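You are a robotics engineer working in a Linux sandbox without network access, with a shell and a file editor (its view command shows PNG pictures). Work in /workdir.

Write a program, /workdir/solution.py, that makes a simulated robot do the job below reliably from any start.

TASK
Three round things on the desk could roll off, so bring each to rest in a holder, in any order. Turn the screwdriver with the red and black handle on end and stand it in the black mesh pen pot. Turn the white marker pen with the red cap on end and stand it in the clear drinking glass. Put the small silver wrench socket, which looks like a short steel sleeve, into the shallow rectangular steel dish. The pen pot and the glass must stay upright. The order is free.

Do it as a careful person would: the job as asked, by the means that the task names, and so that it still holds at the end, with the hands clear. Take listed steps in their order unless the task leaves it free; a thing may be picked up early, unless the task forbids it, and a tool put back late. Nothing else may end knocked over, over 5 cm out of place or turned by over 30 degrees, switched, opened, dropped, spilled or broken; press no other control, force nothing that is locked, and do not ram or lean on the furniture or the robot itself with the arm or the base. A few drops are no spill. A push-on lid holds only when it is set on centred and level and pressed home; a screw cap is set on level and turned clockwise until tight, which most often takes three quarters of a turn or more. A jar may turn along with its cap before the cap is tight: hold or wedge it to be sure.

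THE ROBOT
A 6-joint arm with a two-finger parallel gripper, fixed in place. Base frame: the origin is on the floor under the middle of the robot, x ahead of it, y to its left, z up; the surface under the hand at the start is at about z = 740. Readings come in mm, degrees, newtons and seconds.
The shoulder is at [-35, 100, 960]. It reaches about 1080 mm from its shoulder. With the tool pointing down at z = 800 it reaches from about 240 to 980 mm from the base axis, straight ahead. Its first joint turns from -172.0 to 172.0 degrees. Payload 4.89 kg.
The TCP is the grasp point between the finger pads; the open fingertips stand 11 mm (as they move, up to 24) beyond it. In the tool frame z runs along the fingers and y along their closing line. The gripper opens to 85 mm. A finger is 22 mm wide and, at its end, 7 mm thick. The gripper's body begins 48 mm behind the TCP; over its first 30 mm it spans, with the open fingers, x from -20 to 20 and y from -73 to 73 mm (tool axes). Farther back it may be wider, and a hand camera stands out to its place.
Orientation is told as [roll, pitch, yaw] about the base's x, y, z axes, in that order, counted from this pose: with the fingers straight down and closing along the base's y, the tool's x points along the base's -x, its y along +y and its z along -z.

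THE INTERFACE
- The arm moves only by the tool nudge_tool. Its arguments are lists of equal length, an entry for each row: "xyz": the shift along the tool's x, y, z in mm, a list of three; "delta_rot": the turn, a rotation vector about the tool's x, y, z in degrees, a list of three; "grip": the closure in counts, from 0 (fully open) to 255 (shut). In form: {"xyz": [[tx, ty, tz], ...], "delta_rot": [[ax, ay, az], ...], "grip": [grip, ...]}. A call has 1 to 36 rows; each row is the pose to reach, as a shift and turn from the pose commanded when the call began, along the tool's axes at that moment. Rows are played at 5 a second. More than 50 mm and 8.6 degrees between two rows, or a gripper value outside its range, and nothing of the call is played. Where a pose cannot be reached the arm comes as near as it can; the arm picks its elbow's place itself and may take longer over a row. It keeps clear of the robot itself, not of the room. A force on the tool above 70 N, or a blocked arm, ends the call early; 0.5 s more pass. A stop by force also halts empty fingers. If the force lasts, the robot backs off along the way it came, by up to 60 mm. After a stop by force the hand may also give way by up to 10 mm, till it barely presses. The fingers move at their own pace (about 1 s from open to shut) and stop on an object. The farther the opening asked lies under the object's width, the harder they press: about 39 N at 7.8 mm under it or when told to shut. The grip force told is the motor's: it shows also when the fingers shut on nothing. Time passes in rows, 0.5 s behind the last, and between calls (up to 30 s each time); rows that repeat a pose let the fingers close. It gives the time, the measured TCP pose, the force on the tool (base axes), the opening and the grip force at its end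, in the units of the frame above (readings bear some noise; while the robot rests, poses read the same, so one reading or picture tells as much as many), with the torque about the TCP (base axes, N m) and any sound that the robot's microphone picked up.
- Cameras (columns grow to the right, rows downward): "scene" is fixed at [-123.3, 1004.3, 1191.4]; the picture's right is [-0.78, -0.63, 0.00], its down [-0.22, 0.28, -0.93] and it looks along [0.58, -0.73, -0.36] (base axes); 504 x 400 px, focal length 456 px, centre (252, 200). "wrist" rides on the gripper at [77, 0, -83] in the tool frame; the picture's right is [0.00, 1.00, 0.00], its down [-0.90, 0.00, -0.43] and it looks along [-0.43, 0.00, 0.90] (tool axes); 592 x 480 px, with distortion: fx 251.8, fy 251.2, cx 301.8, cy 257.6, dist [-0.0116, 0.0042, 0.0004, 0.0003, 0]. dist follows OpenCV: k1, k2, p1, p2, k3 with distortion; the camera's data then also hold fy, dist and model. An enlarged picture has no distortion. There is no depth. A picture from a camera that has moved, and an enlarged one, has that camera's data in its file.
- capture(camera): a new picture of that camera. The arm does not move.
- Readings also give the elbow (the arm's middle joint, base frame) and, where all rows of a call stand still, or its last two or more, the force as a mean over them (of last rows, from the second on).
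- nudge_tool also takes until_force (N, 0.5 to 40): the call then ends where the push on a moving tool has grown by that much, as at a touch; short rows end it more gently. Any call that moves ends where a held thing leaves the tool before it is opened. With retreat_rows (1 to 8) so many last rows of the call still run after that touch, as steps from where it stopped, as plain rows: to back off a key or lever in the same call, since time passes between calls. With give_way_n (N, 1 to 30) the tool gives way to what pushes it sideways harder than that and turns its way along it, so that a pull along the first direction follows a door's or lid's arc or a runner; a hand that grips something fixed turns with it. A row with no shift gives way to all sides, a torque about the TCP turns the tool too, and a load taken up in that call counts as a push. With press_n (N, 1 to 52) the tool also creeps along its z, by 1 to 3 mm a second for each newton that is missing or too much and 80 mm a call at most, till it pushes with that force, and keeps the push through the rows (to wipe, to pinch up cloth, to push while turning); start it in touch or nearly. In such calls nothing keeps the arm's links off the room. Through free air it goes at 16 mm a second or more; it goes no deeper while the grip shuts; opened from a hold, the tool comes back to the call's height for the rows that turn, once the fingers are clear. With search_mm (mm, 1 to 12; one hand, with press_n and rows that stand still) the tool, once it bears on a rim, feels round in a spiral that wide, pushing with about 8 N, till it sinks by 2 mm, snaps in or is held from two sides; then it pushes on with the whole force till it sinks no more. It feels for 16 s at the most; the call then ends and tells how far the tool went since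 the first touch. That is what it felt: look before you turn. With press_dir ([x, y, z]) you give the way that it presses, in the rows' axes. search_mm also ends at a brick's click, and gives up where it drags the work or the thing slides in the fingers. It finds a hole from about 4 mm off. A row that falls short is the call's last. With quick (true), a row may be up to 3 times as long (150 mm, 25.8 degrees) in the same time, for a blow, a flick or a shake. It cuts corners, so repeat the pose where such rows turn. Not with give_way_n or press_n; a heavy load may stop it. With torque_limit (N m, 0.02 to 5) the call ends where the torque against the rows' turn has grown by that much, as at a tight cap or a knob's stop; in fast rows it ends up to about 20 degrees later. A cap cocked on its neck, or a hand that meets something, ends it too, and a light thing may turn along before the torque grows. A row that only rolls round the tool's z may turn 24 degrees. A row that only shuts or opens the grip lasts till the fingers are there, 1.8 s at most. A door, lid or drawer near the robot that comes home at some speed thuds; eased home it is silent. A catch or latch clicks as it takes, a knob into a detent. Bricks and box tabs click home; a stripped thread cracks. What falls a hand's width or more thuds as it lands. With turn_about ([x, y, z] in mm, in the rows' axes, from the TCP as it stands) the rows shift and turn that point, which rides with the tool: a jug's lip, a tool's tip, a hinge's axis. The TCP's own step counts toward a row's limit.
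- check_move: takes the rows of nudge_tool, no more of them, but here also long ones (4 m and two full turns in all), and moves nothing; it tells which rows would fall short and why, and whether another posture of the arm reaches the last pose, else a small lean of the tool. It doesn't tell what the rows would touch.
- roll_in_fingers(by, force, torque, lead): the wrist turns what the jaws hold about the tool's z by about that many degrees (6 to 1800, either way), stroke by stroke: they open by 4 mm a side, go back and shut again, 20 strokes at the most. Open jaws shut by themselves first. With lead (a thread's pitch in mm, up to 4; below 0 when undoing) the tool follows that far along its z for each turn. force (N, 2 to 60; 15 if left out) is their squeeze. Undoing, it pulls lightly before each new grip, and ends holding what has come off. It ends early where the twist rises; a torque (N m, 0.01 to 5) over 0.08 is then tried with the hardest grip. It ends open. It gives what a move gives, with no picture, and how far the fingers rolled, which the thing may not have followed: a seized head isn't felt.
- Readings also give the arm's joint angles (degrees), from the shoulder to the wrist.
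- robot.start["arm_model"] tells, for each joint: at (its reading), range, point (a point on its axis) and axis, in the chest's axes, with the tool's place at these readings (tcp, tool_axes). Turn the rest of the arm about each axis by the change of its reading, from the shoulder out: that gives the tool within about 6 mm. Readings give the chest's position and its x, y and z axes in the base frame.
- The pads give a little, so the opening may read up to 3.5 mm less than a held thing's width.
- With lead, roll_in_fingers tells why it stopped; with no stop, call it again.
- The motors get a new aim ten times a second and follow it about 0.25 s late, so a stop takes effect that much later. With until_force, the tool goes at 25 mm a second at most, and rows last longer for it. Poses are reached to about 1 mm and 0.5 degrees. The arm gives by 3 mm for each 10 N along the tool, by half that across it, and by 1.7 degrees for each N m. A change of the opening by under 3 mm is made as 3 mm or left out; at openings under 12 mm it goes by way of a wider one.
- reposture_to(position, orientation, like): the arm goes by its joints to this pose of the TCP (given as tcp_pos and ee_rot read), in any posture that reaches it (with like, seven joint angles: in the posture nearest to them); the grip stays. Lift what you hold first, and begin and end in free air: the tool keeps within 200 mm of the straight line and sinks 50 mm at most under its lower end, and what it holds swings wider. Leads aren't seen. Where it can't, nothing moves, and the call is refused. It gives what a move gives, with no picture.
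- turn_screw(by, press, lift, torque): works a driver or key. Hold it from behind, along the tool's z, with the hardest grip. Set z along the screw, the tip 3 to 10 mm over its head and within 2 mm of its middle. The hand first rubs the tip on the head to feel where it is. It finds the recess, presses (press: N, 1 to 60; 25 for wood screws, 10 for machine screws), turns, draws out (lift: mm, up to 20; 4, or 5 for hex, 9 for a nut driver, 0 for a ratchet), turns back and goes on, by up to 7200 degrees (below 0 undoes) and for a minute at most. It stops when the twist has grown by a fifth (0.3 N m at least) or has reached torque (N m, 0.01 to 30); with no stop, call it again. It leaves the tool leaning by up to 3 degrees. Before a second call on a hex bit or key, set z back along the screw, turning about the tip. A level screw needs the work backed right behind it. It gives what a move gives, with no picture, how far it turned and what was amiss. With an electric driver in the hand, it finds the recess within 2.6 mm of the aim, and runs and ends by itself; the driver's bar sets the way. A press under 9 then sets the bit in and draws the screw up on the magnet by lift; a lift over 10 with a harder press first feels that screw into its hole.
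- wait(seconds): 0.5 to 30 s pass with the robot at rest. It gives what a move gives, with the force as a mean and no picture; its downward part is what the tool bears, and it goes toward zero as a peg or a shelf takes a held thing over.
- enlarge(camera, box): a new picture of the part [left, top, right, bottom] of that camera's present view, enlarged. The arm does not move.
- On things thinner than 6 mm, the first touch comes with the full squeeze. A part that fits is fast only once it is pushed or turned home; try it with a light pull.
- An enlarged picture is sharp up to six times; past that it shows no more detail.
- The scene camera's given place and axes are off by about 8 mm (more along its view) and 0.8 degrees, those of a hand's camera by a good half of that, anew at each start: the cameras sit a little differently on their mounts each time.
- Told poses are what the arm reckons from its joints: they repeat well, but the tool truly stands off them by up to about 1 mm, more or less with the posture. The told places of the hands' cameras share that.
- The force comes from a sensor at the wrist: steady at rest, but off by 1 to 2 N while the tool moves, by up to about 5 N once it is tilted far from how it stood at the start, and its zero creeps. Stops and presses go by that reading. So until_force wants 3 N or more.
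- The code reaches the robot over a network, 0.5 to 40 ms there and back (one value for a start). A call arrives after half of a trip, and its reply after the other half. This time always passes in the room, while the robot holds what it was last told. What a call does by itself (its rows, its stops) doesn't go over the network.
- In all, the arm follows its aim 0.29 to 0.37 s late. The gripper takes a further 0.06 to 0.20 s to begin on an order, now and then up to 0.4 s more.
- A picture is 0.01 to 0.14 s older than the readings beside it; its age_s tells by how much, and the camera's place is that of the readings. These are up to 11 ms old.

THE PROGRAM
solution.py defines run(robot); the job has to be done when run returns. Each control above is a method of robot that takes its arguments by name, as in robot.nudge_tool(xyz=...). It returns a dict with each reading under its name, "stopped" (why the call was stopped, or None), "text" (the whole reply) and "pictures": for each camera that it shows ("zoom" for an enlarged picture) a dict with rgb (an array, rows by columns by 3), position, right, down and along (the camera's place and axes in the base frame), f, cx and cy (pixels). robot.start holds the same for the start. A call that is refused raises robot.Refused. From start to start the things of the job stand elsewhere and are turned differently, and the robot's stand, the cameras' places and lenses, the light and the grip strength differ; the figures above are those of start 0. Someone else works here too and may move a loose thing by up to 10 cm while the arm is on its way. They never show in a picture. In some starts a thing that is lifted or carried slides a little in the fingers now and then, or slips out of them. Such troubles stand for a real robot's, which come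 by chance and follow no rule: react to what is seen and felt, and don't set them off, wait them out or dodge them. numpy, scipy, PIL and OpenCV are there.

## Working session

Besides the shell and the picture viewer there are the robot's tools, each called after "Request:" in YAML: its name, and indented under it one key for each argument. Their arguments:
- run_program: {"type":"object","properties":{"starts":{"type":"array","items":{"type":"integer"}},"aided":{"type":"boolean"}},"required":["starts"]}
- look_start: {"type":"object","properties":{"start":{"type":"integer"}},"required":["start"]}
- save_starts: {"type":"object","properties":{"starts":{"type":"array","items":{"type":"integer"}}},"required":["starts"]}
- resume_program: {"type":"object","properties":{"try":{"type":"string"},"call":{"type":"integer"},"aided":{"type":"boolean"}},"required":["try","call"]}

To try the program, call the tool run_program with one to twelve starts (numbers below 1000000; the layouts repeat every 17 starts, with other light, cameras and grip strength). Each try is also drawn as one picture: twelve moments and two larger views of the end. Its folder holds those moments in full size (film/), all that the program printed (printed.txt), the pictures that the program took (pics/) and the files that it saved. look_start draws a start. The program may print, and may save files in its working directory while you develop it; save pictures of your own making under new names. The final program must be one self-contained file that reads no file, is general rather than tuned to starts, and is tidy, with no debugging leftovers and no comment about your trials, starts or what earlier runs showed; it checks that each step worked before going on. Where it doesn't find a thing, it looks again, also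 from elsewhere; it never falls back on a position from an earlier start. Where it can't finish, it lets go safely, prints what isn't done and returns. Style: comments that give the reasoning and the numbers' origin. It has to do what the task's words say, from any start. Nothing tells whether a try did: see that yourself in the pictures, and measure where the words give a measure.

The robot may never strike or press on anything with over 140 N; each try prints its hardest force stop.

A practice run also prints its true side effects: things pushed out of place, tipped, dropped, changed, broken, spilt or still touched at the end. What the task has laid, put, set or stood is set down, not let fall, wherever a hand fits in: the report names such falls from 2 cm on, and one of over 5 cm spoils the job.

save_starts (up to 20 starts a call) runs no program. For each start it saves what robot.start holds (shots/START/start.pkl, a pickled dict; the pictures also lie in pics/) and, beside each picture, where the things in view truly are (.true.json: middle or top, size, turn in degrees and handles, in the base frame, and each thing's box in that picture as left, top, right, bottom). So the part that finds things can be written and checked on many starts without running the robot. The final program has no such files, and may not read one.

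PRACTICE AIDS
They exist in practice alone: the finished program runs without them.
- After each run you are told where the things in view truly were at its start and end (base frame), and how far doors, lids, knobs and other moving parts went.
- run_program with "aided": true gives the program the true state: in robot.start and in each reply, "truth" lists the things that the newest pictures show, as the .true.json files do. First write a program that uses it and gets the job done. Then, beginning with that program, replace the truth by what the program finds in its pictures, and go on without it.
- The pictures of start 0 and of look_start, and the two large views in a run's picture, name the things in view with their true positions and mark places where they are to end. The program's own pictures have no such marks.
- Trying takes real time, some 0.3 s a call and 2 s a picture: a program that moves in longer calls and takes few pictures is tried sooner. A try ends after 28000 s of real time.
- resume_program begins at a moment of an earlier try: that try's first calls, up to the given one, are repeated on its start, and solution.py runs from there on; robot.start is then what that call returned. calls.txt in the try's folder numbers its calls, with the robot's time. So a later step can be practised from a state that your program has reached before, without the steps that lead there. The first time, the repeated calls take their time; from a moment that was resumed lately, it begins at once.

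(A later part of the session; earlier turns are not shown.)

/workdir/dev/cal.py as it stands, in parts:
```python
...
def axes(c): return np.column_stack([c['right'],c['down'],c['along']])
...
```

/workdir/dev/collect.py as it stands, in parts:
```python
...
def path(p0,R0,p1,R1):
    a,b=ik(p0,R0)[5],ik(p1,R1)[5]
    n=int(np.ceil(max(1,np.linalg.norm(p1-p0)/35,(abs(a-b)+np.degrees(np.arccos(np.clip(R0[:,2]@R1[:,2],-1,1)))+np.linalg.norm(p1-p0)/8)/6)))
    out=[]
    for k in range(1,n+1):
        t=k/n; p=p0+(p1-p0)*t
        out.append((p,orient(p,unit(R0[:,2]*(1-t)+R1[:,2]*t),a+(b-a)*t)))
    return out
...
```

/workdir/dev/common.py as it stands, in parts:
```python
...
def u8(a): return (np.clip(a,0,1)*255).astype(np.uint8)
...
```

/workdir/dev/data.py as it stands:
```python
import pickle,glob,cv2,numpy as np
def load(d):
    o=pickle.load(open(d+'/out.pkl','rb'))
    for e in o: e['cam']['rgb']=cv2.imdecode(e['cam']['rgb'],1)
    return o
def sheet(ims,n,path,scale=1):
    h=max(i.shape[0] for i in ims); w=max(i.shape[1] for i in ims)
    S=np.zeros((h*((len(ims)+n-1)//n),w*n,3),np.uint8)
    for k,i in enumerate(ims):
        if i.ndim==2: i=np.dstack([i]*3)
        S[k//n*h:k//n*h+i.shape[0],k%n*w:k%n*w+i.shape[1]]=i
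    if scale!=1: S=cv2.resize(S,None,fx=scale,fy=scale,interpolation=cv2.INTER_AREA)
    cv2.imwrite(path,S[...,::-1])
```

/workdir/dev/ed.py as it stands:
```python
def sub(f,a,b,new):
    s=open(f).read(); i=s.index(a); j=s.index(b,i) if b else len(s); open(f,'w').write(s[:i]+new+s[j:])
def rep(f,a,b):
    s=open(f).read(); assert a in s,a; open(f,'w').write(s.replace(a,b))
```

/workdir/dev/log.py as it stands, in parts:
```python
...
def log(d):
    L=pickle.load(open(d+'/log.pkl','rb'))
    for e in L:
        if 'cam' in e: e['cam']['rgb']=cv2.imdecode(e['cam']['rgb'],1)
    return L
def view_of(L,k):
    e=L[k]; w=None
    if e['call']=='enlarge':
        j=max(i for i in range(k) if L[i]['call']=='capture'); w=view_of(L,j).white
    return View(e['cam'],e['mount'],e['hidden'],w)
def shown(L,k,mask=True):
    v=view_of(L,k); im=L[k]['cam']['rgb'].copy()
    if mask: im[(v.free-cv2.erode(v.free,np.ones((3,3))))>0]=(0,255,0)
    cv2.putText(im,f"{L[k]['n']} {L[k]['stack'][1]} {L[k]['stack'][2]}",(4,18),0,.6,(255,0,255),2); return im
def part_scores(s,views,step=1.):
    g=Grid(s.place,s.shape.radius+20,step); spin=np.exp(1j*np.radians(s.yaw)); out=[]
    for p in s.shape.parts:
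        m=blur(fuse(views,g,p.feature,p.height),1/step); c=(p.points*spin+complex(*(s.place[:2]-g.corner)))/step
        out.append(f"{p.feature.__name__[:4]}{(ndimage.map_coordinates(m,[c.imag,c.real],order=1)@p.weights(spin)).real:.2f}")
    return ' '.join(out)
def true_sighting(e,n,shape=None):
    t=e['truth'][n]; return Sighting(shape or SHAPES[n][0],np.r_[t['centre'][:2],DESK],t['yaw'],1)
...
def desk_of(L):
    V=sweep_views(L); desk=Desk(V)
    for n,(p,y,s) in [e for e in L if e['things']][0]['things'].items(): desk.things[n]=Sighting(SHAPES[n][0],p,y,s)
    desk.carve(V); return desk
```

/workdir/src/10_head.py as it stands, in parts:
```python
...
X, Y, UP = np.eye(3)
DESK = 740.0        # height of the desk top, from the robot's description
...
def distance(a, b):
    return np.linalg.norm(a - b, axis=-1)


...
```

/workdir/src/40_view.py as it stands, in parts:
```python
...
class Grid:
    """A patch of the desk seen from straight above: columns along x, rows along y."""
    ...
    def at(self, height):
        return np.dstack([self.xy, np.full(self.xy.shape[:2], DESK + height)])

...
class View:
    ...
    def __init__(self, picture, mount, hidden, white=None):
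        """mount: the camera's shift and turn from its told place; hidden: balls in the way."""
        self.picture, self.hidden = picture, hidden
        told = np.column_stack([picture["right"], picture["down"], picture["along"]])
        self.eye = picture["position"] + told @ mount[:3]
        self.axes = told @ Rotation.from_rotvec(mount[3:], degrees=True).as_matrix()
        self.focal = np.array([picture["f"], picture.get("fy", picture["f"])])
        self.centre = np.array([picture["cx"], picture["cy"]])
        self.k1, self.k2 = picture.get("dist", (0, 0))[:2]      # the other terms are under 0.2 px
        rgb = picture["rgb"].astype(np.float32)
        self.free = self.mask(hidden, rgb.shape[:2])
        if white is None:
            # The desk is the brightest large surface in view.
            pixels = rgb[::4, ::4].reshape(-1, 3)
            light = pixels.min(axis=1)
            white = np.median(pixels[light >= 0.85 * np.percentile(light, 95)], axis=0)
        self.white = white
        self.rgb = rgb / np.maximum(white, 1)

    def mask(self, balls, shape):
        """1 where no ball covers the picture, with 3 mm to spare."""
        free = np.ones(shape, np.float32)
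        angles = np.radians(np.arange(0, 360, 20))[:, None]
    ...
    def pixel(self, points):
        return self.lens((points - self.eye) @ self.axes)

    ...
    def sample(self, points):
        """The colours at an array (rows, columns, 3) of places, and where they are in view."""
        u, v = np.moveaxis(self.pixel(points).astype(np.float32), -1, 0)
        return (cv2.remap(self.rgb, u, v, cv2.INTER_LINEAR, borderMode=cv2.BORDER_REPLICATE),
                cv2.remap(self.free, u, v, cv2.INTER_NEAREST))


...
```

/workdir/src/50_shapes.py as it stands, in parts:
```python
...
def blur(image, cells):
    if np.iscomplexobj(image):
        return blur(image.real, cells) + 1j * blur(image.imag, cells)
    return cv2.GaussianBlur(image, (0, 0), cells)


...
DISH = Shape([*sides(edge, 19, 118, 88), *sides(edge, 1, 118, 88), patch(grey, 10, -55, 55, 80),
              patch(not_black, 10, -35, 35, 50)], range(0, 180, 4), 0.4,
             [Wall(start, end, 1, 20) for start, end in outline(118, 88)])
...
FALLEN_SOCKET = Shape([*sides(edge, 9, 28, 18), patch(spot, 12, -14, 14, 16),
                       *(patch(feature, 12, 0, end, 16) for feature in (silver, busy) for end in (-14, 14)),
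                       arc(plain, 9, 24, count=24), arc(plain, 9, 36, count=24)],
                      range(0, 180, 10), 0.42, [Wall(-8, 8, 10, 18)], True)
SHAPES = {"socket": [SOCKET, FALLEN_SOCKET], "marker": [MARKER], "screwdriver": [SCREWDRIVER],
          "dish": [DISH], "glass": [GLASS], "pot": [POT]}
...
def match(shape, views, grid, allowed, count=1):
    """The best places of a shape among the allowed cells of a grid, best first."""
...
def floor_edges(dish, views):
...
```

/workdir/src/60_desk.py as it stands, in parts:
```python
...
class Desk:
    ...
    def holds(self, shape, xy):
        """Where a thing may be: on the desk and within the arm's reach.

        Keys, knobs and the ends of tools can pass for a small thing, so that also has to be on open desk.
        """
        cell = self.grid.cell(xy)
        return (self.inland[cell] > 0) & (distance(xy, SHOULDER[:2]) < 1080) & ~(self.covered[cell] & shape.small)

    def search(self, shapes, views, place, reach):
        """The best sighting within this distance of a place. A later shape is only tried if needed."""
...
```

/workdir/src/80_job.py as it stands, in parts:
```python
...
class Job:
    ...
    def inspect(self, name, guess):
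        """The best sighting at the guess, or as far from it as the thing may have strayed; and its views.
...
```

```bash
cd /workdir && cat src/80_job.py dev/hooks.py dev/log.py dev/build.sh dev/odd.sh
```

```text
# ---------------------------------------------------------------- the job

# Two passes over the desk: (bearing, distance from the shoulder, outward tilt, roll). The
# camera changes sides between them, which is what shows its mount's error.
SWEEP = ([(bearing, 640, 15, 90) for bearing in (5, 25, 45, 65, 85)]
         + [(bearing, 780, -10, -90) for bearing in (75, 55, 35, 15, -5)])
SWEEP_HEIGHT = 270          # the fingers pass over a standing screwdriver


class Job:
    def __init__(self, robot):
        self.robot, self.arm = robot, Arm(robot)
        self.mount, self.desk, self.sweeps = np.zeros(6), None, 0
        self.guesses = {}                       # for each thing, the sightings to follow up first
        self.lengths = {}                       # of the things that have been in the hand
        self.hold, self.rest = None, None       # while one is held: how, and the hand's pose for laying it down
        self.doubted = {}                       # for each thing, where a last look has lately missed it

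    # ---- moving and looking

    def balls(self):
        """The hand and what it holds, in the tool frame."""
        balls = hand_balls(self.arm.opening)
        return np.concatenate([balls, self.hold.balls]) if self.hold else balls

    def travel(self, goal):
        if self.desk is None:
            self.arm.go(goal)
            return
        balls, load = hand_balls(self.arm.opening), None
        if self.hold:
            # A rod may sag by some 6 degrees on the way: a tenth of its reach from the fingers.
            load = self.hold.balls
            load[:, 3] += np.linalg.norm(load[:, :3], axis=1) / 10
            balls = np.concatenate([balls, load])
        self.arm.follow(route(self.desk, self.arm.pose, goal, balls, load))

    def look(self):
        picture = self.robot.capture(camera="wrist")["pictures"]["wrist"]
        return View(picture, self.mount, carried(self.arm.pose, self.balls()))

    def zoom(self, view, sighting):
        """An enlarged picture of the part of the view that is round a sighting."""
        radius, heights = sighting.shape.radius + 25, {0, *(part.height for part in sighting.shape.parts)}
        ring = [radius * heading(angle) + height * UP for angle in range(0, 360, 30) for height in heights]
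        pixels, size = view.pixel(sighting.place + np.array(ring)), view.free.shape[::-1]
        low, high = pixels.min(axis=0).clip(0, size), pixels.max(axis=0).clip(0, size)
        if min(high - low) < 20:
            return view
        picture = self.robot.enlarge(camera="wrist", box=[int(v) for v in (*low, *high)])["pictures"]["zoom"]
        return View(picture, self.mount, view.hidden, view.white)

    def sweep(self):
        """Go over the whole desk and note where each thing seems to be. Each new sweep looks from other places."""
        views, poses, offset = [], [], (0, 10, -6)[self.sweeps % 3]
        self.sweeps += 1
        for bearing, distance, tilt, roll in SWEEP:
            outward = heading(bearing + offset)
            place = SHOULDER * [1, 1, 0] + distance * outward + (DESK + SWEEP_HEIGHT) * UP
            self.travel(aimed(place, unit(outward * np.tan(np.radians(tilt)) - UP), roll))
            views.append(self.look())
            poses.append(self.arm.pose)
        first = self.desk is None
        if first:
            self.mount = calibrate(views, poses)
            views = [View(view.picture, self.mount, view.hidden) for view in views]
            self.desk = Desk(views)
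        grid = Grid(WORK_CENTRE, WORK_HALF, 2.0)
        for name, shapes in SHAPES.items():
            # Only what has been handled may have fallen over.
            found = [guess for shape in (shapes[:1] if first else shapes)
                     for guess in match(shape, views, grid, self.desk.holds(shape, grid.xy), count=3)]
            best = max(found, key=lambda guess: guess.score)
            self.guesses[name] = [guess for guess in found if guess.score >= 0.85 * best.score]
            if first:
                self.desk.things[name] = best
        if first:
            self.desk.carve(views)

    def viewpoint(self, target, tilt, roll):
        """A pose that shows the target in the open part of the picture, beyond the fingers."""
        outward = unit((target - SHOULDER) * [1, 1, 0])
        ray = unit(np.array([-0.15, 0, 1]))
        for distance, more in product(range(270, 500, 50), range(0, 41, 8)):
            z = unit(outward * np.tan(np.radians(tilt + more)) - UP)
            axes = aimed(target - 150 * z, z, roll)[:3, :3]
            pose = pose_of(target - axes @ (CAMERA + distance * ray), axes)
            if slack(pose) > 3 and self.desk.room(pose, self.balls()) > 25:
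                return pose
        raise Setback("there is no place to look from")

    def inspect(self, name, guess):
        """The best sighting at the guess, or as far from it as the thing may have strayed; and its views.

        It is seen from two sides: half a turn of the camera cancels what is left of its error.
        """
        for _ in range(3):
            wide, close = [], []
            side = 1 if joints(self.arm.pose)[2] > 0 else -1
            for tilt, roll in ((22, 80 * side), (6, -80 * side)):
                self.travel(self.viewpoint(guess.place + guess.shape.walls[0].height / 2 * UP, tilt, roll))
                wide.append(self.look())
                close.append(self.zoom(wide[-1], guess))
            self.notice(wide, name)
            seen = self.desk.search(SHAPES[name], close, guess.place, 15)
            guess = self.desk.search(SHAPES[name], wide, guess.place, 200)
            if distance(guess.place, seen.place) < 15 or guess.score < max(0.6, seen.score):
                break
        return seen, wide, close

    def note(self, name, sighting):
        self.desk.things[name], self.guesses[name] = sighting, [sighting]

    def notice(self, views, besides):
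        """Keep the map up to date with other things that have been moved; the socket is too small to tell so."""
        for name, old in self.desk.things.items():
            if name not in (besides, "socket"):
                new = self.desk.search([old.shape], views, old.place, 120)
                if new.sure and distance(new.place, old.place) > 15:
                    self.note(name, new)

    def find(self, name):
        """Look closely where the thing should be; failing that, sweep the desk again. Gives the views."""
        for attempt in range(3):
            if attempt:
                self.sweep()
            best, *views = max((self.inspect(name, guess) for guess in self.guesses[name]), key=lambda seen: seen[0].score)
            if best.sure:
                self.note(name, best)
                return views
        raise DeadEnd(f"the {name} was not found")

    # ---- checks

    def misses(self, name, wide):
        """Whether a view shows a thing's place, but not the thing in it."""
        old = self.desk.things[name]
        close = self.zoom(wide, old)
        # The hand's own shade changes the colours in a holder, but not its edges.
        shape = visible_part(old, close, edges_only=bool(self.hold))
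        if shape is None:
            return False
        new = self.desk.search([shape], [close], old.place, 20)
        return new.score < 0.7 or distance(new.place, old.place) > 7

    def watch(self, name, wide):
        """Start over if a last look misses a thing, or half shows it elsewhere.

        But not twice at one place: by then a better look has found it there.
        """
        old = self.desk.things[name]
        if distance(old.place, self.doubted.get(name, 0)) > 5:
            new = self.desk.search([old.shape], [wide], old.place, 120)
            if (new.score > 0.7 and distance(new.place, old.place) > 15) or self.misses(name, wide):
                self.doubted[name] = old.place
                raise Setback(f"the {name} was not where it had been")

    def check_holder(self, task, wide):
        """From the stand-off: follow the holder if it has been moved. To search farther takes an empty hand."""
        old = self.desk.things[task.holder]
        if self.misses(task.holder, wide):
            new = self.desk.search([old.shape], [wide], old.place, 130)
            if not new.sure:
                self.lay_down(task)
                raise Setback(f"the {task.holder} was not where it had been")
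            self.note(task.holder, new)
            if distance(new.place, old.place) > 10:
                raise Setback(f"the {task.holder} has been moved")

    def check_hold(self, task, wide):
        """Make sure that the thing is still in the hand, and measure how a rod sits there."""
        pose, old = self.arm.pose, self.hold
        if not old.fits(self.arm.opening):
            raise Setback(f"the {task.thing} slipped out")
        if old.bands is not SOCKET_BANDS:
            view = View(wide.picture, self.mount, carried(pose, hand_balls(self.arm.opening)))
            new, score = seen_hold(old, view, pose)
            if score < 0.6:
                self.lay_down(task)
                raise Setback(f"the {task.thing} was not seen in the hand")
            self.hold = new
            if distance(place_of(new.foot), place_of(old.foot)) > 8:
                raise Setback(f"the {task.thing} slid in the fingers")

    def is_stowed(self, task):
        """Whether the holder is seen standing, with the thing in it."""
        views = self.find(task.holder)
        if task.thing not in self.lengths or not task.is_in(self.desk.things[task.holder], *views):
            return False
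        self.fill(task)
        return True

    def fill(self, task):
        """Put the thing on the map as part of its holder: a rod may lean by 30 degrees to any side."""
        length = self.lengths[task.thing]
        self.desk.filled[task.holder] = [Wall(0, 0, max(10, length / 2 - 15), task.floor + length + 5)]

    # ---- taking and putting

    def take(self, task):
        arm, desk = self.arm, self.desk
        self.find(task.thing)
        desk.filled.pop(task.holder, None)
        grip, rest = plan_grip(desk, task)
        pose = desk.things[task.thing].frame @ grip.hand
        self.travel(desk.above(pose))
        wide = self.look()
        for name in (task.thing, *TALL):
            if distance(desk.things[name].place, place_of(pose)) < 220:
                self.watch(name, wide)
        self.notice([wide], task.thing)
        arm.set_opening(grip.hold.width + SPARE)
        if arm.feel(pose) > 4:
            raise Setback(f"the fingers met something over the {task.thing}")
        arm.set_opening(0)
        if not grip.hold.fits(arm.opening):
            raise Setback(f"the fingers shut to {arm.opening:.0f} mm, which is not the {task.thing}")
        self.hold, self.rest = grip.hold, rest @ grip.hand
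        self.lengths[task.thing] = grip.hold.bands[-1][1]
        del desk.things[task.thing]
        arm.go(shift(z=15) @ pose, 5)

    def put(self, task):
        """Stand the held thing in its holder or, if it isn't held so that it can go in, lay it down."""
        arm, desk = self.arm, self.desk
        cost, way = best_release(desk, task, self.hold, arm.pose)
        if cost == np.inf:
            self.lay_down(task)
            raise Setback(f"the {task.thing} could not be held so that it goes into the {task.holder}")

        def pose(stage):
            return releases(task, self.hold, desk.things[task.holder])[way, stage]

        self.travel(pose(BEFORE))
        wide = self.look()
        self.check_hold(task, wide)
        self.check_holder(task, wide)
        arm.go(pose(OVER), 15)
        wide = self.look()
        self.check_hold(task, wide)
        self.watch(task.holder, wide)
        if arm.feel(pose(INSIDE)) > 4:
            raise Setback(f"the {task.thing} did not pass the rim of the {task.holder}")
        self.watch(task.holder, self.look())
        # Aimed 12 mm under the holder's floor, the thing has to touch down about that much early.
        early = arm.feel(shift(z=-12) @ pose(SEATED), 2)
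        if not 2 < early < 24 or not self.hold.fits(arm.opening):
            raise Setback(f"the {task.thing} did not touch down on the floor of the {task.holder}")
        away = pose(AWAY)
        self.let_go(task)
        self.fill(task)
        arm.go(away, 10)

    def let_go(self, task):
        """Open the fingers, and note where to look for the thing should it be missed."""
        if self.hold:
            middle = carried(self.arm.pose, self.hold.balls)[:, :2].mean(axis=0)
            self.guesses[task.thing] = [Sighting(SHAPES[task.thing][0], np.r_[middle, DESK], 0, 0)]
        self.hold = None
        self.arm.set_opening(self.arm.opening + SPARE)

    def lay_down(self, task):
        """Lower the held thing by feel onto the desk, where it was taken or is to be taken anew, and let go."""
        sag = max(0, DESK - carried(self.rest, self.hold.balls)[:, 2].min())
        self.travel(shift(z=sag + 30) @ self.rest)
        self.arm.feel(self.rest, 2)
        self.let_go(task)

    def free_hand(self, task):
        """Unless the thing is still held: let go, rise, and open wide so that the camera sees more."""
        if self.hold:
            self.arm.settle()
            if self.hold.fits(self.arm.opening):
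                return
        if self.arm.closure == 255:
            self.let_go(task)
        if self.arm.closure:
            self.arm.go(self.desk.above(self.arm.pose))
            self.arm.set_opening(85)

    def stow(self, task):
        """Work until the thing is seen in its holder; failing that, let go safely and give the reason."""
        trouble = "it is not seen there"
        for _ in range(12):
            try:
                self.free_hand(task)
                if self.desk is None:
                    self.sweep()
                if not self.hold:
                    if self.is_stowed(task):
                        return None
                    self.take(task)
                self.put(task)
            except Setback as setback:
                trouble = str(setback)
                if isinstance(setback, DeadEnd):
                    break
        with suppress(Setback):
            if self.hold:
                self.lay_down(task)
            self.free_hand(task)
        return trouble


def run(robot):
    job = Job(robot)
    # The second round checks that the earlier results still hold, and takes up what is left.
    for _ in range(2):
        troubles = [job.stow(task) for task in TASKS]
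    for task, trouble in zip(TASKS, troubles):
        if trouble:
            print(f"Not done: the {task.thing} is not in the {task.holder} ({trouble}).")


# ======== dev hooks (not part of the final file)
import pickle, traceback, time as _time
LOG = []; TRUTH = {}
_NAMES={'marker':'marker pen','screwdriver':'cross screwdriver','pot':'pen pot','glass':'tumbler','dish':'steel parts dish','socket':'socket'}
class _Spy:
    def __init__(s, robot): s._r = robot; s.start = robot.start; s.Refused = robot.Refused; s.job = None; s.n = 0
    def __getattr__(s, name):
        def call(**kw):
            r = getattr(s._r, name)(**kw); s.n += 1
            TRUTH.update({t['name']: t for t in r.get('truth') or []})
            import sys
            f = sys._getframe(1); stack = []
            while f and len(stack) < 7:
                stack.append(f.f_code.co_name + ('(%s)' % f.f_locals['name'] if isinstance(f.f_locals.get('name'), str) else '')); f = f.f_back
            e = dict(n=s.n, call=name, stack=stack, task=CUR[0], pose=s.job and s.job.arm.pose, hold=s.job and s.job.hold and (s.job.hold.foot, s.job.hold.bands), mount=s.job and s.job.mount,
                     reading={k: v for k, v in r.items() if k not in ('pictures', 'text', 'truth')}, truth={n: TRUTH.get(N) for n, N in _NAMES.items()},
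                     fresh=[t['name'] for t in r.get('truth') or []], things=s.job and s.job.desk and {n: (t.place, t.yaw, t.score) for n, t in s.job.desk.things.items()})
            if name in ('capture', 'enlarge'):
                c = dict(list(r['pictures'].values())[0]); c['rgb'] = cv2.imencode('.png', c['rgb'])[1]; e['cam'] = c
                e['hidden'] = carried(s.job.arm.pose, s.job.balls())
            if r.get('stopped'): NOTE.append(f"[{s.n}] stop in {stack[2:4]}: {r['stopped'][:90]}")
            LOG.append(e); return r
        return call
NOTE = []; CUR=[None]
def _err(name, s):
    t = TRUTH.get(_NAMES[name])
    if s is None: return 'unseen'
    return f"{s.score:.2f}" + (f" e{np.linalg.norm(s.place[:2]-t['centre'][:2]):.0f}" if t else '')
def _wrap(meth, text):
    old = getattr(Job, meth)
    def new(self, *a, **kw):
        if meth=='stow': CUR[0]=a[0].thing
        try: r = old(self, *a, **kw)
        except Setback as x:
            NOTE.append(f"[{self.robot.n}] {meth}{a[:1] if a and isinstance(a[0], str) else ''} !{x}"); raise
        NOTE.append(f"[{self.robot.n}] {meth} " + text(self, a, r)); return r
    setattr(Job, meth, new)
LAST={}
def _keep(owner,name,f):
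    old=owner[name] if isinstance(owner,dict) else getattr(owner,name)
    def new(*a,**k):
        r=old(*a,**k); LAST.update(f(a,r)); return r
    owner.__setitem__(name,new) if isinstance(owner,dict) else setattr(owner,name,new)
_keep(Desk,'search',lambda a,r:dict(seen=r)); _keep(globals(),'visible_part',lambda a,r:dict(seen=None))
_keep(Arm,'feel',lambda a,r:dict(left=r)); _keep(globals(),'seen_hold',lambda a,r:dict(score=r[1],slid=distance(place_of(r[0].foot),place_of(a[0].foot))))
_wrap('inspect', lambda j, a, r: a[0] + ' ' + _err(a[0], r[0]))
_wrap('check_hold', lambda j, a, r: f'{LAST.get("score",0):.2f} d{LAST.get("slid",0):.0f}')
_wrap('stow', lambda j, a, r: str(r))
_wrap('lay_down', lambda j, a, r: '')
_wrap('misses', lambda j, a, r: a[0] + ' ' + _err(a[0], LAST['seen']) + ' MISSED' * bool(r))
_wrap('take', lambda j, a, r: f"w{j.arm.opening:.1f}")
_wrap('put', lambda j, a, r: f"left {LAST['left']:.1f}")
for _f in ('floor_edges','red_level'):
    def _g(*a,_o=globals()[_f],_f=_f):
        r=_o(*a); NOTE.append(f"{_f[:3]} {np.round(r,2)}"); return r
    globals()[_f]=_g
_init = Job.__init__
def _new_init(self, robot): _init(self, robot); robot.job = self
Job.__init__ = _new_init
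_run = run
def run(robot):
    try: _run(_Spy(robot))
    except Exception: print(traceback.format_exc()[-500:])
    finally:
        pickle.dump(LOG, open('log.pkl', 'wb')); open('notes.txt', 'w').write('\n'.join(NOTE) + '\n')
exec(open('dev/common.py').read())
def log(d):
    L=pickle.load(open(d+'/log.pkl','rb'))
    for e in L:
        if 'cam' in e: e['cam']['rgb']=cv2.imdecode(e['cam']['rgb'],1)
    return L
def view_of(L,k):
    e=L[k]; w=None
    if e['call']=='enlarge':
        j=max(i for i in range(k) if L[i]['call']=='capture'); w=view_of(L,j).white
    return View(e['cam'],e['mount'],e['hidden'],w)
def shown(L,k,mask=True):
    v=view_of(L,k); im=L[k]['cam']['rgb'].copy()
    if mask: im[(v.free-cv2.erode(v.free,np.ones((3,3))))>0]=(0,255,0)
    cv2.putText(im,f"{L[k]['n']} {L[k]['stack'][1]} {L[k]['stack'][2]}",(4,18),0,.6,(255,0,255),2); return im
def part_scores(s,views,step=1.):
    g=Grid(s.place,s.shape.radius+20,step); spin=np.exp(1j*np.radians(s.yaw)); out=[]
    for p in s.shape.parts:
        m=blur(fuse(views,g,p.feature,p.height),1/step); c=(p.points*spin+complex(*(s.place[:2]-g.corner)))/step
        out.append(f"{p.feature.__name__[:4]}{(ndimage.map_coordinates(m,[c.imag,c.real],order=1)@p.weights(spin)).real:.2f}")
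    return ' '.join(out)
def true_sighting(e,n,shape=None):
    t=e['truth'][n]; return Sighting(shape or SHAPES[n][0],np.r_[t['centre'][:2],DESK],t['yaw'],1)
def sweep_views(L):
    m=L[-1]['mount']; return [View(e['cam'],m,e['hidden']) for e in L[:22] if e['call']=='capture' and e['stack'][1]=='sweep']
def desk_of(L):
    V=sweep_views(L); desk=Desk(V)
    for n,(p,y,s) in [e for e in L if e['things']][0]['things'].items(): desk.things[n]=Sighting(SHAPES[n][0],p,y,s)
    desk.carve(V); return desk
#!/bin/bash
cd /workdir; cat src/*.py > solution.py; [ "$1" = dev ] && cat dev/hooks.py >> solution.py; python -c "import ast;ast.parse(open('solution.py').read())" && wc -l solution.py
#!/bin/bash
# only the unusual notes
for d in "$@"; do echo -n "== ${d#runs/}: "; python - $d <<'P'
import sys,re
out=[]
for l in open(sys.argv[1]+'/notes.txt').read().split('\n'):
    odd='!' in l and not l.split('] ')[1].startswith(('put !a move','lay_down !a move')) or 'MISSED' in l or ('stop in' in l and 'force on the tool changed' not in l) or ('stow' in l and 'None' not in l) or 'lay_down' in l and '!' not in l
    m=re.search(r'inspect \w+ ([\d.]+)( e(\d+))?',l); odd|=bool(m and(float(m[1])<1.08 or m[3] and int(m[3])>4))
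    m=re.search(r'check_hold ([\d.]+) d(\d+)',l); odd|=bool(m and(0<float(m[1])<.8 or int(m[2])>6))
    m=re.search(r'misses \w+ ([\d.]+)( e(\d+))?',l); odd|=bool(m and(float(m[1])<.8 or m[3] and int(m[3])>6))
    m=re.search(r'left ([\d.]+)',l); odd|=bool(m and not 9<float(m[1])<19)
    m=re.match(r'red ([\d.]+)',l); odd|=bool(m and .2<float(m[1])<.7)
    m=re.match(r'flo \[\s*([\d.]+)\s+([\d.]+)',l); odd|=bool(m and 80<float(m[1])+float(m[2])<280)
    if odd: out.append(re.sub(r'stop in \[.*?\]: ','',re.sub(r'stopped in row \d+: the held thing left.*','SLIP',l)).replace('screwdriver','scr')[:100])
print('; '.join(out))
P
done
```

```bash
cd /workdir && ls runs | tail -30 | tr '\n' ' '; echo; cat dev/common.py | head -60; cat > dev/d1.py <<'E'
exec(open('dev/log.py').read())
import sys
L=log(sys.argv[1])
ks=[k for k,e in enumerate(L) if e['call']=='enlarge' and 'inspect(dish)' in e['stack']]
print(ks)
ims=[]
for a,b in zip(ks[0::2],ks[1::2]):
    V=[view_of(L,a),view_of(L,b)]
    t=true_sighting(L[a],'dish')
    g=Grid(t.place,DISH.radius+20,1.0)
    s=match(DISH,V,g,distance(g.xy,t.place[:2])<15)[0]
    print(round(s.score,2),part_scores(s,V))
    for v in V: print('   ',part_scores(s,[v]))
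    break
tile=lambda im:cv2.resize(im,(480,400))
cv2.imwrite('dev/out.png',np.hstack([tile(shown(L,k,False)) for k in ks[:2]])[...,::-1])
E
python dev/d1.py runs/017_start35
```

```text
014_start0 014_start1 014_start20 014_start23 014_start5 014_start7 015_start18 015_start23 015_start26 015_start7 016_start40 016_start42 016_start43 016_start44 016_start45 016_start46 016_start47 016_start48 016_start49 016_start50 017_start34 017_start35 017_start36 017_start37 017_start38 017_start39 017_start41 017_start58 017_start60 017_start63 
import sys,time,glob,pickle; sys.path.insert(0,'dev')
from data import load,sheet
exec(''.join(open(f).read() for f in sorted(glob.glob('src/*.py'))))
def balls_of(e):
    b=hand_balls(e['w']); b[:,:3]=e['p']+b[:,:3]@e['R'].T; return b
def views_of(o,mount,tags=('start','survey')): return [View(e['cam'],mount,balls_of(e)) for e in o if e['tag'] in tags]
def u8(a): return (np.clip(a,0,1)*255).astype(np.uint8)
DIRS=sorted(glob.glob('runs/00[78]_start*'))
NAMES={'marker':'marker pen','screwdriver':'cross screwdriver','pot':'pen pot','glass':'tumbler','dish':'steel parts dish','socket':'socket'}
def truth_upto(o,k): return {t['name']:t for e in o[:k+1] for t in e['truth']}
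def search(shapes,views,place,reach):
    d=Desk.__new__(Desk); d.holds=lambda s,xy:np.ones(xy.shape[:-1],bool); return d.search(shapes,views,place,reach)
[22, 25, 48, 51, 74, 77, 167, 170, 193, 196, 219, 222]
1.01 edge0.28 edge0.42 edge0.27 edge0.40 edge0.22 edge0.31 edge0.28 edge0.42 grey1.00 not_0.94
    edge0.30 edge0.47 edge0.47 edge0.51 edge0.15 edge0.27 edge0.25 edge0.41 grey1.00 not_0.88
    edge0.25 edge0.36 edge0.10 edge0.30 edge0.29 edge0.35 edge0.32 edge0.42 grey1.00 not_1.00
```

View /workdir/dev/out.png

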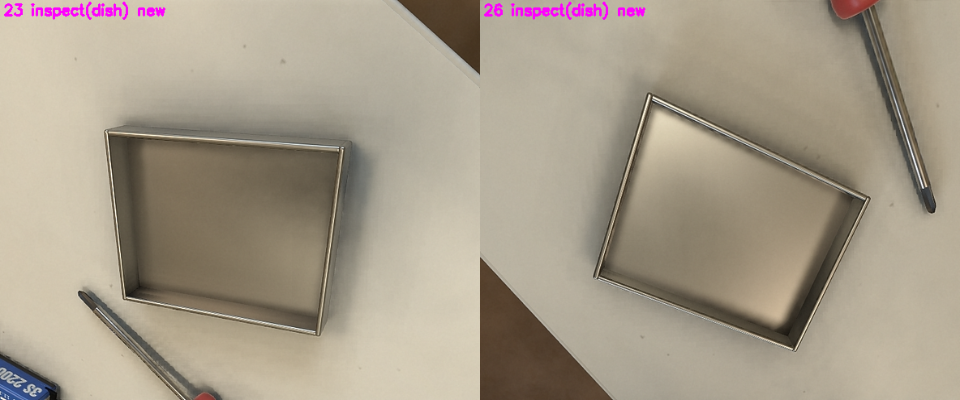

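```bash
cd /workdir && cat > dev/d2.py <<'E'
exec(open('dev/log.py').read())
import sys
from multiprocessing import Pool
cv2.setNumThreads(1)
def one(d):
    L=log(d); out=[]
    desk=desk_of(L)
    for name in ('dish','screwdriver','pot','glass','marker'):
        ks=[k for k,e in enumerate(L) if e['call']=='enlarge' and f'inspect({name})' in e['stack']]
        for a,b in list(zip(ks[0::2],ks[1::2]))[:1]:
            if not L[b]['truth'][name]: continue
            t=true_sighting(L[b],name); sh=t.shape
            V=[view_of(L,a),view_of(L,b)]; W=[view_of(L,a-1),view_of(L,b-1)]
            s=desk.search([sh],V,t.place,15); w=desk.search([sh],W,t.place,51)
            out.append((name,'true',d,s.score,w.score,distance(s.place,t.place)))
        # false scores: in every inspect pair, anywhere > 40 mm from truth
        ks=[k for k,e in enumerate(L) if e['call']=='capture' and e['stack'][2].startswith('inspect')]
        best=0
        for a,b in list(zip(ks[0::2],ks[1::2]))[:6:2]:
            if not L[b]['truth'][name]: continue
            W=[view_of(L,a-0),view_of(L,b-0)]; t=true_sighting(L[b],name); sh=t.shape
            v=W[0]; c=v.eye+v.axes[:,2]*(DESK-v.eye[2])/v.axes[2,2]
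            g=Grid(c,280,2.0)
            f=match(sh,W,g,desk.holds(sh,g.xy)&(distance(g.xy,t.place[:2])>45))[0]
            if distance(f.place,t.place)>30: best=max(best,f.score)
        out.append((name,'false',d,best))
    return out
with Pool(2) as p: R=sum(p.map(one,sorted(glob.glob('runs/01[467]_start*'))),[])
pickle.dump(R,open('dev/d2.pkl','wb'))
for name in ('dish','screwdriver','pot','glass','marker'):
    T=[r for r in R if r[0]==name and r[1]=='true' and r[5]<6]
    print(name,'close',np.round(sorted(r[3] for r in T)[:8],2),'wide',np.round(sorted(r[4] for r in T)[:6],2))
    print('   false',np.round(sorted(r[3] for r in R if r[0]==name and r[1]=='false')[::-1][:8],2))
E
time python dev/d2.py
```

```text
dish close [1.01 1.15 1.26 1.27 1.31 1.33 1.34 1.37] wide [1.22 1.27 1.29 1.32 1.33 1.33]
   false [0 0 0 0 0 0 0 0]
screwdriver close [1.11 1.12 1.14 1.14 1.15 1.15 1.15 1.15] wide [1.13 1.14 1.14 1.14 1.14 1.15]
   false [0 0 0 0 0 0 0 0]
pot close [1.27 1.31 1.32 1.32 1.33 1.35 1.35 1.36] wide [1.57 1.59 1.63 1.65 1.65 1.65]
   false [0 0 0 0 0 0 0 0]
glass close [1.47 1.49 1.51 1.53 1.54 1.56 1.56 1.57] wide [1.64 1.64 1.65 1.68 1.68 1.69]
   false [0 0 0 0 0 0 0 0]
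marker close [1.08 1.21 1.22 1.23 1.23 1.23 1.23 1.23] wide [1.19 1.2  1.21 1.22 1.22 1.22]
   false [0 0 0 0 0 0 0 0]
real	1m5.597s
user	1m56.613s
sys	0m3.534s
```

```bash
cd /workdir && sed -i "s/e\['stack'\]\[2\].startswith('inspect')/any(s.startswith('inspect') for s in e['stack'])/" dev/d2.py && time python dev/d2.py
```

```text
dish close [1.01 1.15 1.26 1.27 1.31 1.33 1.34 1.37] wide [1.22 1.27 1.29 1.32 1.33 1.33]
   false [0.96 0.79 0.72 0.72 0.71 0.69 0.65 0.63]
screwdriver close [1.11 1.12 1.14 1.14 1.15 1.15 1.15 1.15] wide [1.13 1.14 1.14 1.14 1.14 1.15]
   false [0.81 0.78 0.75 0.74 0.73 0.69 0.68 0.65]
pot close [1.27 1.31 1.32 1.32 1.33 1.35 1.35 1.36] wide [1.57 1.59 1.63 1.65 1.65 1.65]
   false [0.99 0.93 0.92 0.88 0.85 0.84 0.81 0.79]
glass close [1.47 1.49 1.51 1.53 1.54 1.56 1.56 1.57] wide [1.64 1.64 1.65 1.68 1.68 1.69]
   false [0.97 0.96 0.94 0.89 0.87 0.86 0.85 0.8 ]
marker close [1.08 1.21 1.22 1.23 1.23 1.23 1.23 1.23] wide [1.19 1.2  1.21 1.22 1.22 1.22]
   false [0.97 0.97 0.95 0.94 0.93 0.93 0.91 0.9 ]
real	2m26.951s
user	4m27.875s
sys	0m3.440s
```

```bash
cd /workdir && cat > dev/d3.py <<'E'
exec(open('dev/log.py').read())
R=pickle.load(open('dev/d2.pkl','rb'))
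ds=[r[2] for r in sorted([r for r in R if r[0]=='dish' and r[1]=='true'],key=lambda r:r[3])]
for d in ds[:4]+ds[-2:]:
    L=log(d)
    ks=[k for k,e in enumerate(L) if e['call']=='enlarge' and 'inspect(dish)' in e['stack']]
    a,b=ks[:2]; t=true_sighting(L[b],'dish'); row=[]
    for sg in (0,1,1.5,2.5):
        V=[view_of(L,a),view_of(L,b)]
        for v in V:
            if sg: v.rgb=blur(v.rgb,sg)
        s=search([DISH],V,t.place,15); row.append(f'{s.score:.2f} e{distance(s.place,t.place):.1f}')
    for step in (1.5,2.0):
        V=[view_of(L,a),view_of(L,b)]
        g=Grid(t.place,DISH.radius+20,step); s=match(DISH,V,g,distance(g.xy,t.place[:2])<15)[0]; row.append(f'| {s.score:.2f} e{distance(s.place,t.place):.1f}')
    print(d,row,V[0].focal[0]/distance(V[0].eye,t.place), V[0].rgb.shape)
E
python dev/d3.py
```

```text
runs/017_start35 ['1.01 e1.6', '1.38 e0.7', '1.36 e1.2', '1.18 e2.1', '| 0.82 e6.1', '| 0.77 e15.0'] 2.1713027288975875 (483, 592, 3)
runs/014_start1 ['1.15 e1.0', '1.30 e1.2', '1.27 e1.7', '1.17 e3.8', '| 1.05 e4.6', '| 0.86 e6.6'] 2.1653984818558856 (483, 592, 3)
runs/016_start43 ['1.26 e0.7', '1.30 e0.9', '1.28 e0.6', '1.19 e0.8', '| 1.34 e1.5', '| 1.37 e3.0'] 2.204953865993491 (483, 592, 3)
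runs/017_start60 ['1.27 e1.5', '1.30 e1.5', '1.27 e1.4', '1.17 e0.6', '| 1.37 e0.8', '| 1.40 e1.9'] 2.1111131907119947 (483, 592, 3)
runs/016_start44 ['1.48 e1.5', '1.49 e1.5', '1.48 e1.6', '1.34 e1.8', '| 1.50 e2.0', '| 1.56 e2.2'] 2.1547866001809863 (483, 592, 3)
runs/017_start63 ['1.51 e1.4', '1.48 e1.4', '1.43 e1.6', '1.30 e3.1', '| 1.54 e2.4', '| 1.57 e5.7'] 2.2344213025285242 (483, 592, 3)
```

```bash
cd /workdir && cat > dev/d4.py <<'E'
exec(open('dev/log.py').read())
from multiprocessing import Pool
cv2.setNumThreads(1)
SG=(0,1,1.5)
def soft(V,sg):
    import copy
    out=[]
    for v in V:
        v=copy.copy(v)
        if sg: v.rgb=blur(v.rgb,sg)
        out.append(v)
    return out
def one(d):
    L=log(d); out=[]
    for name in SHAPES:
        ks=[k for k,e in enumerate(L) if e['call']=='enlarge' and f'inspect({name})' in e['stack']]
        for a,b in list(zip(ks[0::2],ks[1::2]))[:4]:
            if not L[b]['truth'][name]: continue
            t=true_sighting(L[b],name); V=[view_of(L,a),view_of(L,b)]
            v=V[0]; 
            if np.abs(v.pixel(t.place+10*UP)-np.array(v.free.shape[::-1])/2).max()>100: continue
            S=[search(SHAPES[name],soft(V,sg),t.place,15) for sg in SG]
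            key=name+('F' if S[0].shape is FALLEN_SOCKET else '')
            ts=L[b]['truth']['socket']
            if name=='dish' and ts:
                inside=distance(np.array(ts['centre'][:2]),t.place[:2])<60
                out.append(('floor'+str(inside),d,[np.mean(floor_edges(s,soft(V,sg))) for s,sg in zip(S,SG)],[0]*3))
            out.append((key,d,[s.score for s in S],[distance(s.place,t.place) for s in S]))
    return out
with Pool(2) as p: R=sum(p.map(one,sorted(glob.glob('runs/01[4567]_start*'))),[])
pickle.dump(R,open('dev/d4.pkl','wb'))
for key in sorted({r[0] for r in R}):
    T=[r for r in R if r[0]==key]; print(key,len(T))
    for i,sg in enumerate(SG):
        s=np.sort([r[2][i] for r in T]); e=np.sort([r[3][i] for r in T])
        print('   ',sg,np.round(s[:5],2),np.round(np.median(s),2),np.round(s[-3:],2),'err',np.round(np.median(e),1),np.round(e[-3:],1))
E
time python dev/d4.py
```

```text
dish 102
    0 [0.92 0.97 0.99 1.01 1.06] 1.39 [1.51 1.52 1.58] err 1.5 [2.9 3.  3.3]
    1 [1.14 1.19 1.2  1.25 1.26] 1.39 [1.51 1.53 1.56] err 1.6 [2.9 3.1 3.4]
    1.5 [1.11 1.16 1.17 1.18 1.2 ] 1.35 [1.5  1.5  1.53] err 1.7 [3.1 3.2 3.3]
floorFalse 49
    0 [0. 0. 0. 0. 0.] 0.88 [40.75 48.12 50.88] err 0.0 [0 0 0]
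    1 [0. 0. 0. 0. 0.] 0.0 [23.25 26.62 33.88] err 0.0 [0 0 0]
    1.5 [0. 0. 0. 0. 0.] 0.0 [ 8.25 15.75 17.25] err 0.0 [0 0 0]
floorTrue 53
    0 [151.25 177.75 178.75 181.25 184.75] 206.75 [283.75 292.75 307.75] err 0.0 [0 0 0]
    1 [161.12 163.   170.62 171.25 174.88] 212.5 [294.   298.   308.25] err 0.0 [0 0 0]
    1.5 [118.   119.   124.25 125.5  128.62] 172.5 [262.25 276.   285.38] err 0.0 [0 0 0]
glass 87
    0 [1.29 1.3  1.31 1.31 1.32] 1.53 [1.74 1.75 1.77] err 1.3 [2.2 2.2 2.2]
    1 [1.43 1.44 1.45 1.46 1.47] 1.62 [1.79 1.8  1.82] err 1.3 [2.2 2.2 2.4]
    1.5 [1.45 1.46 1.47 1.47 1.49] 1.64 [1.82 1.82 1.84] err 1.3 [2.1 2.2 2.4]
marker 37
    0 [1.21 1.22 1.22 1.22 1.23] 1.24 [1.26 1.26 1.26] err 2.3 [3.6 3.7 3.7]
    1 [1.22 1.22 1.22 1.22 1.23] 1.24 [1.26 1.26 1.26] err 2.1 [3.6 3.7 3.7]
    1.5 [1.21 1.22 1.22 1.23 1.23] 1.24 [1.26 1.26 1.26] err 2.1 [3.5 3.7 3.7]
pot 83
    0 [1.11 1.16 1.16 1.16 1.16] 1.28 [1.48 1.5  1.51] err 2.9 [4.1 4.1 4.3]
    1 [1.13 1.21 1.23 1.25 1.27] 1.36 [1.53 1.54 1.55] err 2.9 [4.  4.  4.2]
    1.5 [1.12 1.18 1.23 1.24 1.3 ] 1.38 [1.56 1.56 1.57] err 2.9 [4.  4.1 4.2]
screwdriver 38
    0 [0.99 1.06 1.11 1.12 1.14] 1.16 [1.2 1.2 1.2] err 1.5 [2.4 2.6 2.7]
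    1 [0.97 1.07 1.11 1.12 1.13] 1.17 [1.2 1.2 1.2] err 1.5 [2.3 2.7 3.3]
    1.5 [0.96 1.08 1.11 1.11 1.12] 1.16 [1.2 1.2 1.2] err 1.5 [2.4 2.8 3.3]
socket 39
    0 [1.15 1.17 1.22 1.23 1.23] 1.28 [1.34 1.35 1.37] err 1.4 [2.4 2.6 3.5]
    1 [1.17 1.19 1.19 1.22 1.23] 1.28 [1.33 1.33 1.37] err 1.4 [2.6 2.6 3.5]
    1.5 [1.15 1.17 1.18 1.19 1.2 ] 1.26 [1.32 1.33 1.36] err 1.4 [2.5 2.6 3.6]
socketF 3
    0 [1.23 1.26 1.31] 1.26 [1.23 1.26 1.31] err 2.0 [2.  2.  2.3]
    1 [1.19 1.24 1.3 ] 1.24 [1.19 1.24 1.3 ] err 2.0 [1.9 2.  2.3]
    1.5 [1.14 1.2  1.27] 1.2 [1.14 1.2  1.27] err 2.0 [1.9 2.  2.2]
real	1m15.240s
user	2m25.567s
sys	0m1.700s
```

```bash
cd /workdir && python - <<'E'
import sys; sys.path.insert(0,'dev')
from ed import *
rep('src/40_view.py','''        self.rgb = rgb / np.maximum(white, 1)
''','''        self.rgb = rgb / np.maximum(white, 1)
        if "dist" not in picture:
            # An enlarged picture has about two pixels to a grid's cell: finer lines would alias.
            self.rgb = cv2.GaussianBlur(self.rgb, (0, 0), 1)
''')
E
cat > dev/d5.py <<'E'
exec(open('dev/log.py').read())
R=pickle.load(open('dev/d4.pkl','rb')); ims=[]
for name,n in (('screwdriver',2),('pot',1),('dish',1)):
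  for r in sorted([r for r in R if r[0]==name],key=lambda r:r[2][1])[:n]:
    L=log(r[1])
    ks=[k for k,e in enumerate(L) if e['call']=='enlarge' and f'inspect({name})' in e['stack']]
    print(list(L[ks[0]]['cam'].keys()))
    for a,b in list(zip(ks[0::2],ks[1::2]))[:4]:
        t=true_sighting(L[b],name); V=[view_of(L,a),view_of(L,b)]
        s=search(SHAPES[name],V,t.place,15)
        if abs(s.score-r[2][1])<.01:
            print(r[1],a,round(s.score,2),part_scores(s,V),L[b]['truth'][name]['centre']); ims.append(np.vstack([cv2.resize(shown(L,k,False),(330,280)) for k in (a,b)])); break
cv2.imwrite('dev/out.png',np.hstack(ims)[...,::-1])
E
python dev/d5.py
```

```text
['position', 'right', 'down', 'along', 'f', 'cx', 'cy', 'age_s', 'rgb']
runs/016_start47 148 0.97 red0.84 blac0.98 red0.79 not_1.00 not_1.00 edge0.49 edge0.39 spot0.98 not_0.78 not_0.31 [568.0, 397.0, 755.0]
['position', 'right', 'down', 'along', 'f', 'cx', 'cy', 'age_s', 'rgb']
runs/016_start47 154 1.07 red0.81 blac0.99 red0.83 not_1.00 not_1.00 edge0.46 edge0.44 spot0.97 not_0.85 not_0.69 [568.0, 397.0, 755.0]
['position', 'right', 'down', 'along', 'f', 'cx', 'cy', 'age_s', 'rgb']
runs/016_start42 195 1.13 edge0.35 edge0.44 edge0.52 blac0.91 blac0.55 [599.0, 461.0, 789.0]
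['position', 'right', 'down', 'along', 'f', 'cx', 'cy', 'age_s', 'rgb']
runs/017_start60 147 1.14 edge0.63 edge0.44 edge0.34 edge0.38 edge0.38 edge0.36 edge0.39 edge0.39 grey1.00 not_0.53 [808.0, 66.0, 750.0]
```

View /workdir/dev/out.png

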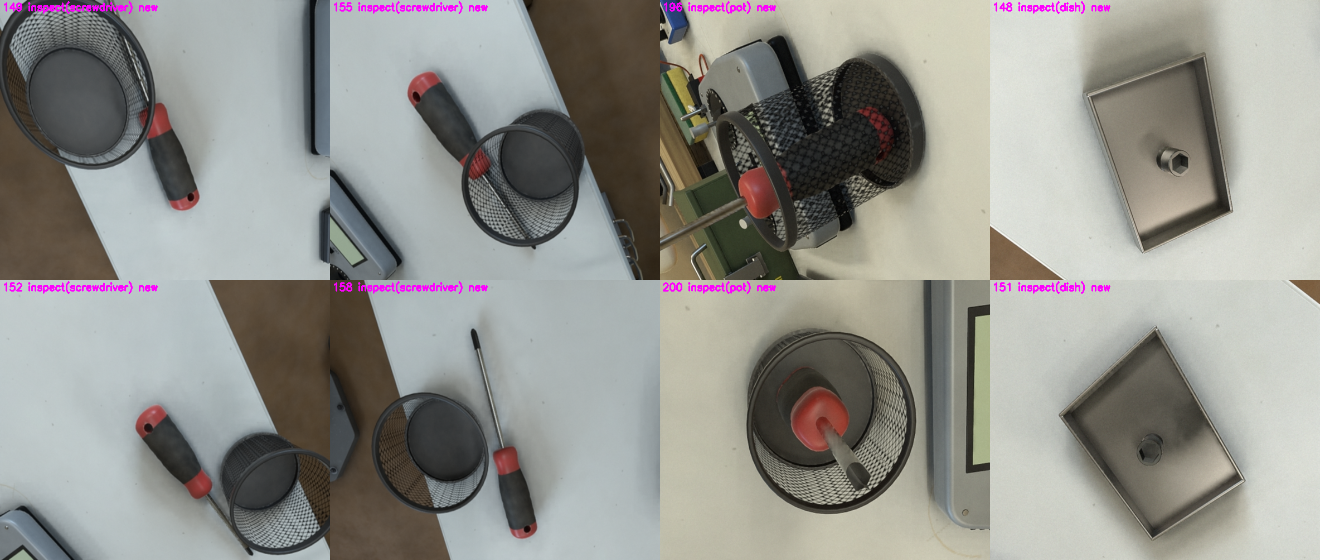

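```bash
cd /workdir && cat > dev/d6.py <<'E'
exec(open('dev/log.py').read())
R=pickle.load(open('dev/d2.pkl','rb')); ims=[]
for name,n in (('marker',3),('pot',3),('glass',3),('dish',1),('screwdriver',2)):
  for r in sorted([r for r in R if r[0]==name and r[1]=='false'],key=lambda r:-r[3])[:n]:
    L=log(r[2]); desk=desk_of(L)
    ks=[k for k,e in enumerate(L) if e['call']=='capture' and any(s.startswith('inspect') for s in e['stack'])]
    for a,b in list(zip(ks[0::2],ks[1::2]))[:6:2]:
        if not L[b]['truth'][name]: continue
        W=[view_of(L,a),view_of(L,b)]; t=true_sighting(L[b],name); sh=t.shape
        v=W[0]; c=v.eye+v.axes[:,2]*(DESK-v.eye[2])/v.axes[2,2]; g=Grid(c,280,2.0)
        f=match(sh,W,g,desk.holds(sh,g.xy)&(distance(g.xy,t.place[:2])>45))[0]
        if abs(f.score-r[3])<.005:
            print(name,r[2],round(f.score,2),round(distance(f.place,t.place)),part_scores(f,W))
            gg=Grid(f.place,110,1.); im=sum(w.sample(gg.at(10))[0] for w in W[:1])/1.2; im=u8(im).copy()
            for p in sh.parts:
                for z in p.points*np.exp(1j*np.radians(f.yaw)):
                    q=W[0].eye+(f.place+[z.real,z.imag,p.height]-W[0].eye)*(DESK+10-W[0].eye[2])/(DESK+p.height-W[0].eye[2])
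                    cv2.circle(im,tuple(int(x) for x in (q[:2]-gg.corner)),1,(0,255,0),-1)
            cv2.putText(im,f'{name} {f.score:.2f}',(3,15),0,.5,(255,0,255),2); ims.append(im); break
while len(ims)%6: ims.append(ims[0]*0)
cv2.imwrite('dev/out.png',np.vstack([np.hstack(ims[i:i+6]) for i in range(0,len(ims),6)])[...,::-1])
E
python dev/d6.py
```

```text
marker runs/017_start35 0.97 601 red0.50 red0.51 pale1.00 not_1.00 not_1.00
marker runs/016_start44 0.97 35 red0.25 red0.99 pale1.00 not_1.00 not_1.00
marker runs/017_start37 0.95 36 red0.23 red1.00 pale1.00 not_1.00 not_1.00
pot runs/016_start48 0.99 416 edge0.22 edge0.16 edge0.20 blac1.00 blac1.00
pot runs/014_start20 0.93 449 edge0.12 edge0.17 edge0.11 blac0.99 blac1.00
pot runs/016_start49 0.92 354 edge0.03 edge0.18 edge0.18 blac1.00 blac1.00
glass runs/014_start7 0.97 164 edge0.31 edge0.27 edge0.30 not_0.84
glass runs/017_start39 0.96 791 edge0.31 edge0.21 edge0.13 not_1.00
glass runs/014_start0 0.94 693 edge0.37 edge0.22 edge0.12 not_1.00
dish runs/014_start20 0.96 255 edge0.37 edge0.50 edge0.08 edge0.29 edge0.32 edge0.36 edge0.11 edge0.31 grey0.76 not_0.73
screwdriver runs/016_start40 0.81 109 red0.95 blac0.98 red0.40 not_0.84 not_0.98 edge0.13 edge0.10 spot0.99 not_0.40 not_0.51
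screwdriver runs/014_start23 0.78 105 red0.97 blac0.93 red0.28 not_0.89 not_0.97 edge0.16 edge0.12 spot0.97 not_0.23 not_0.88
```

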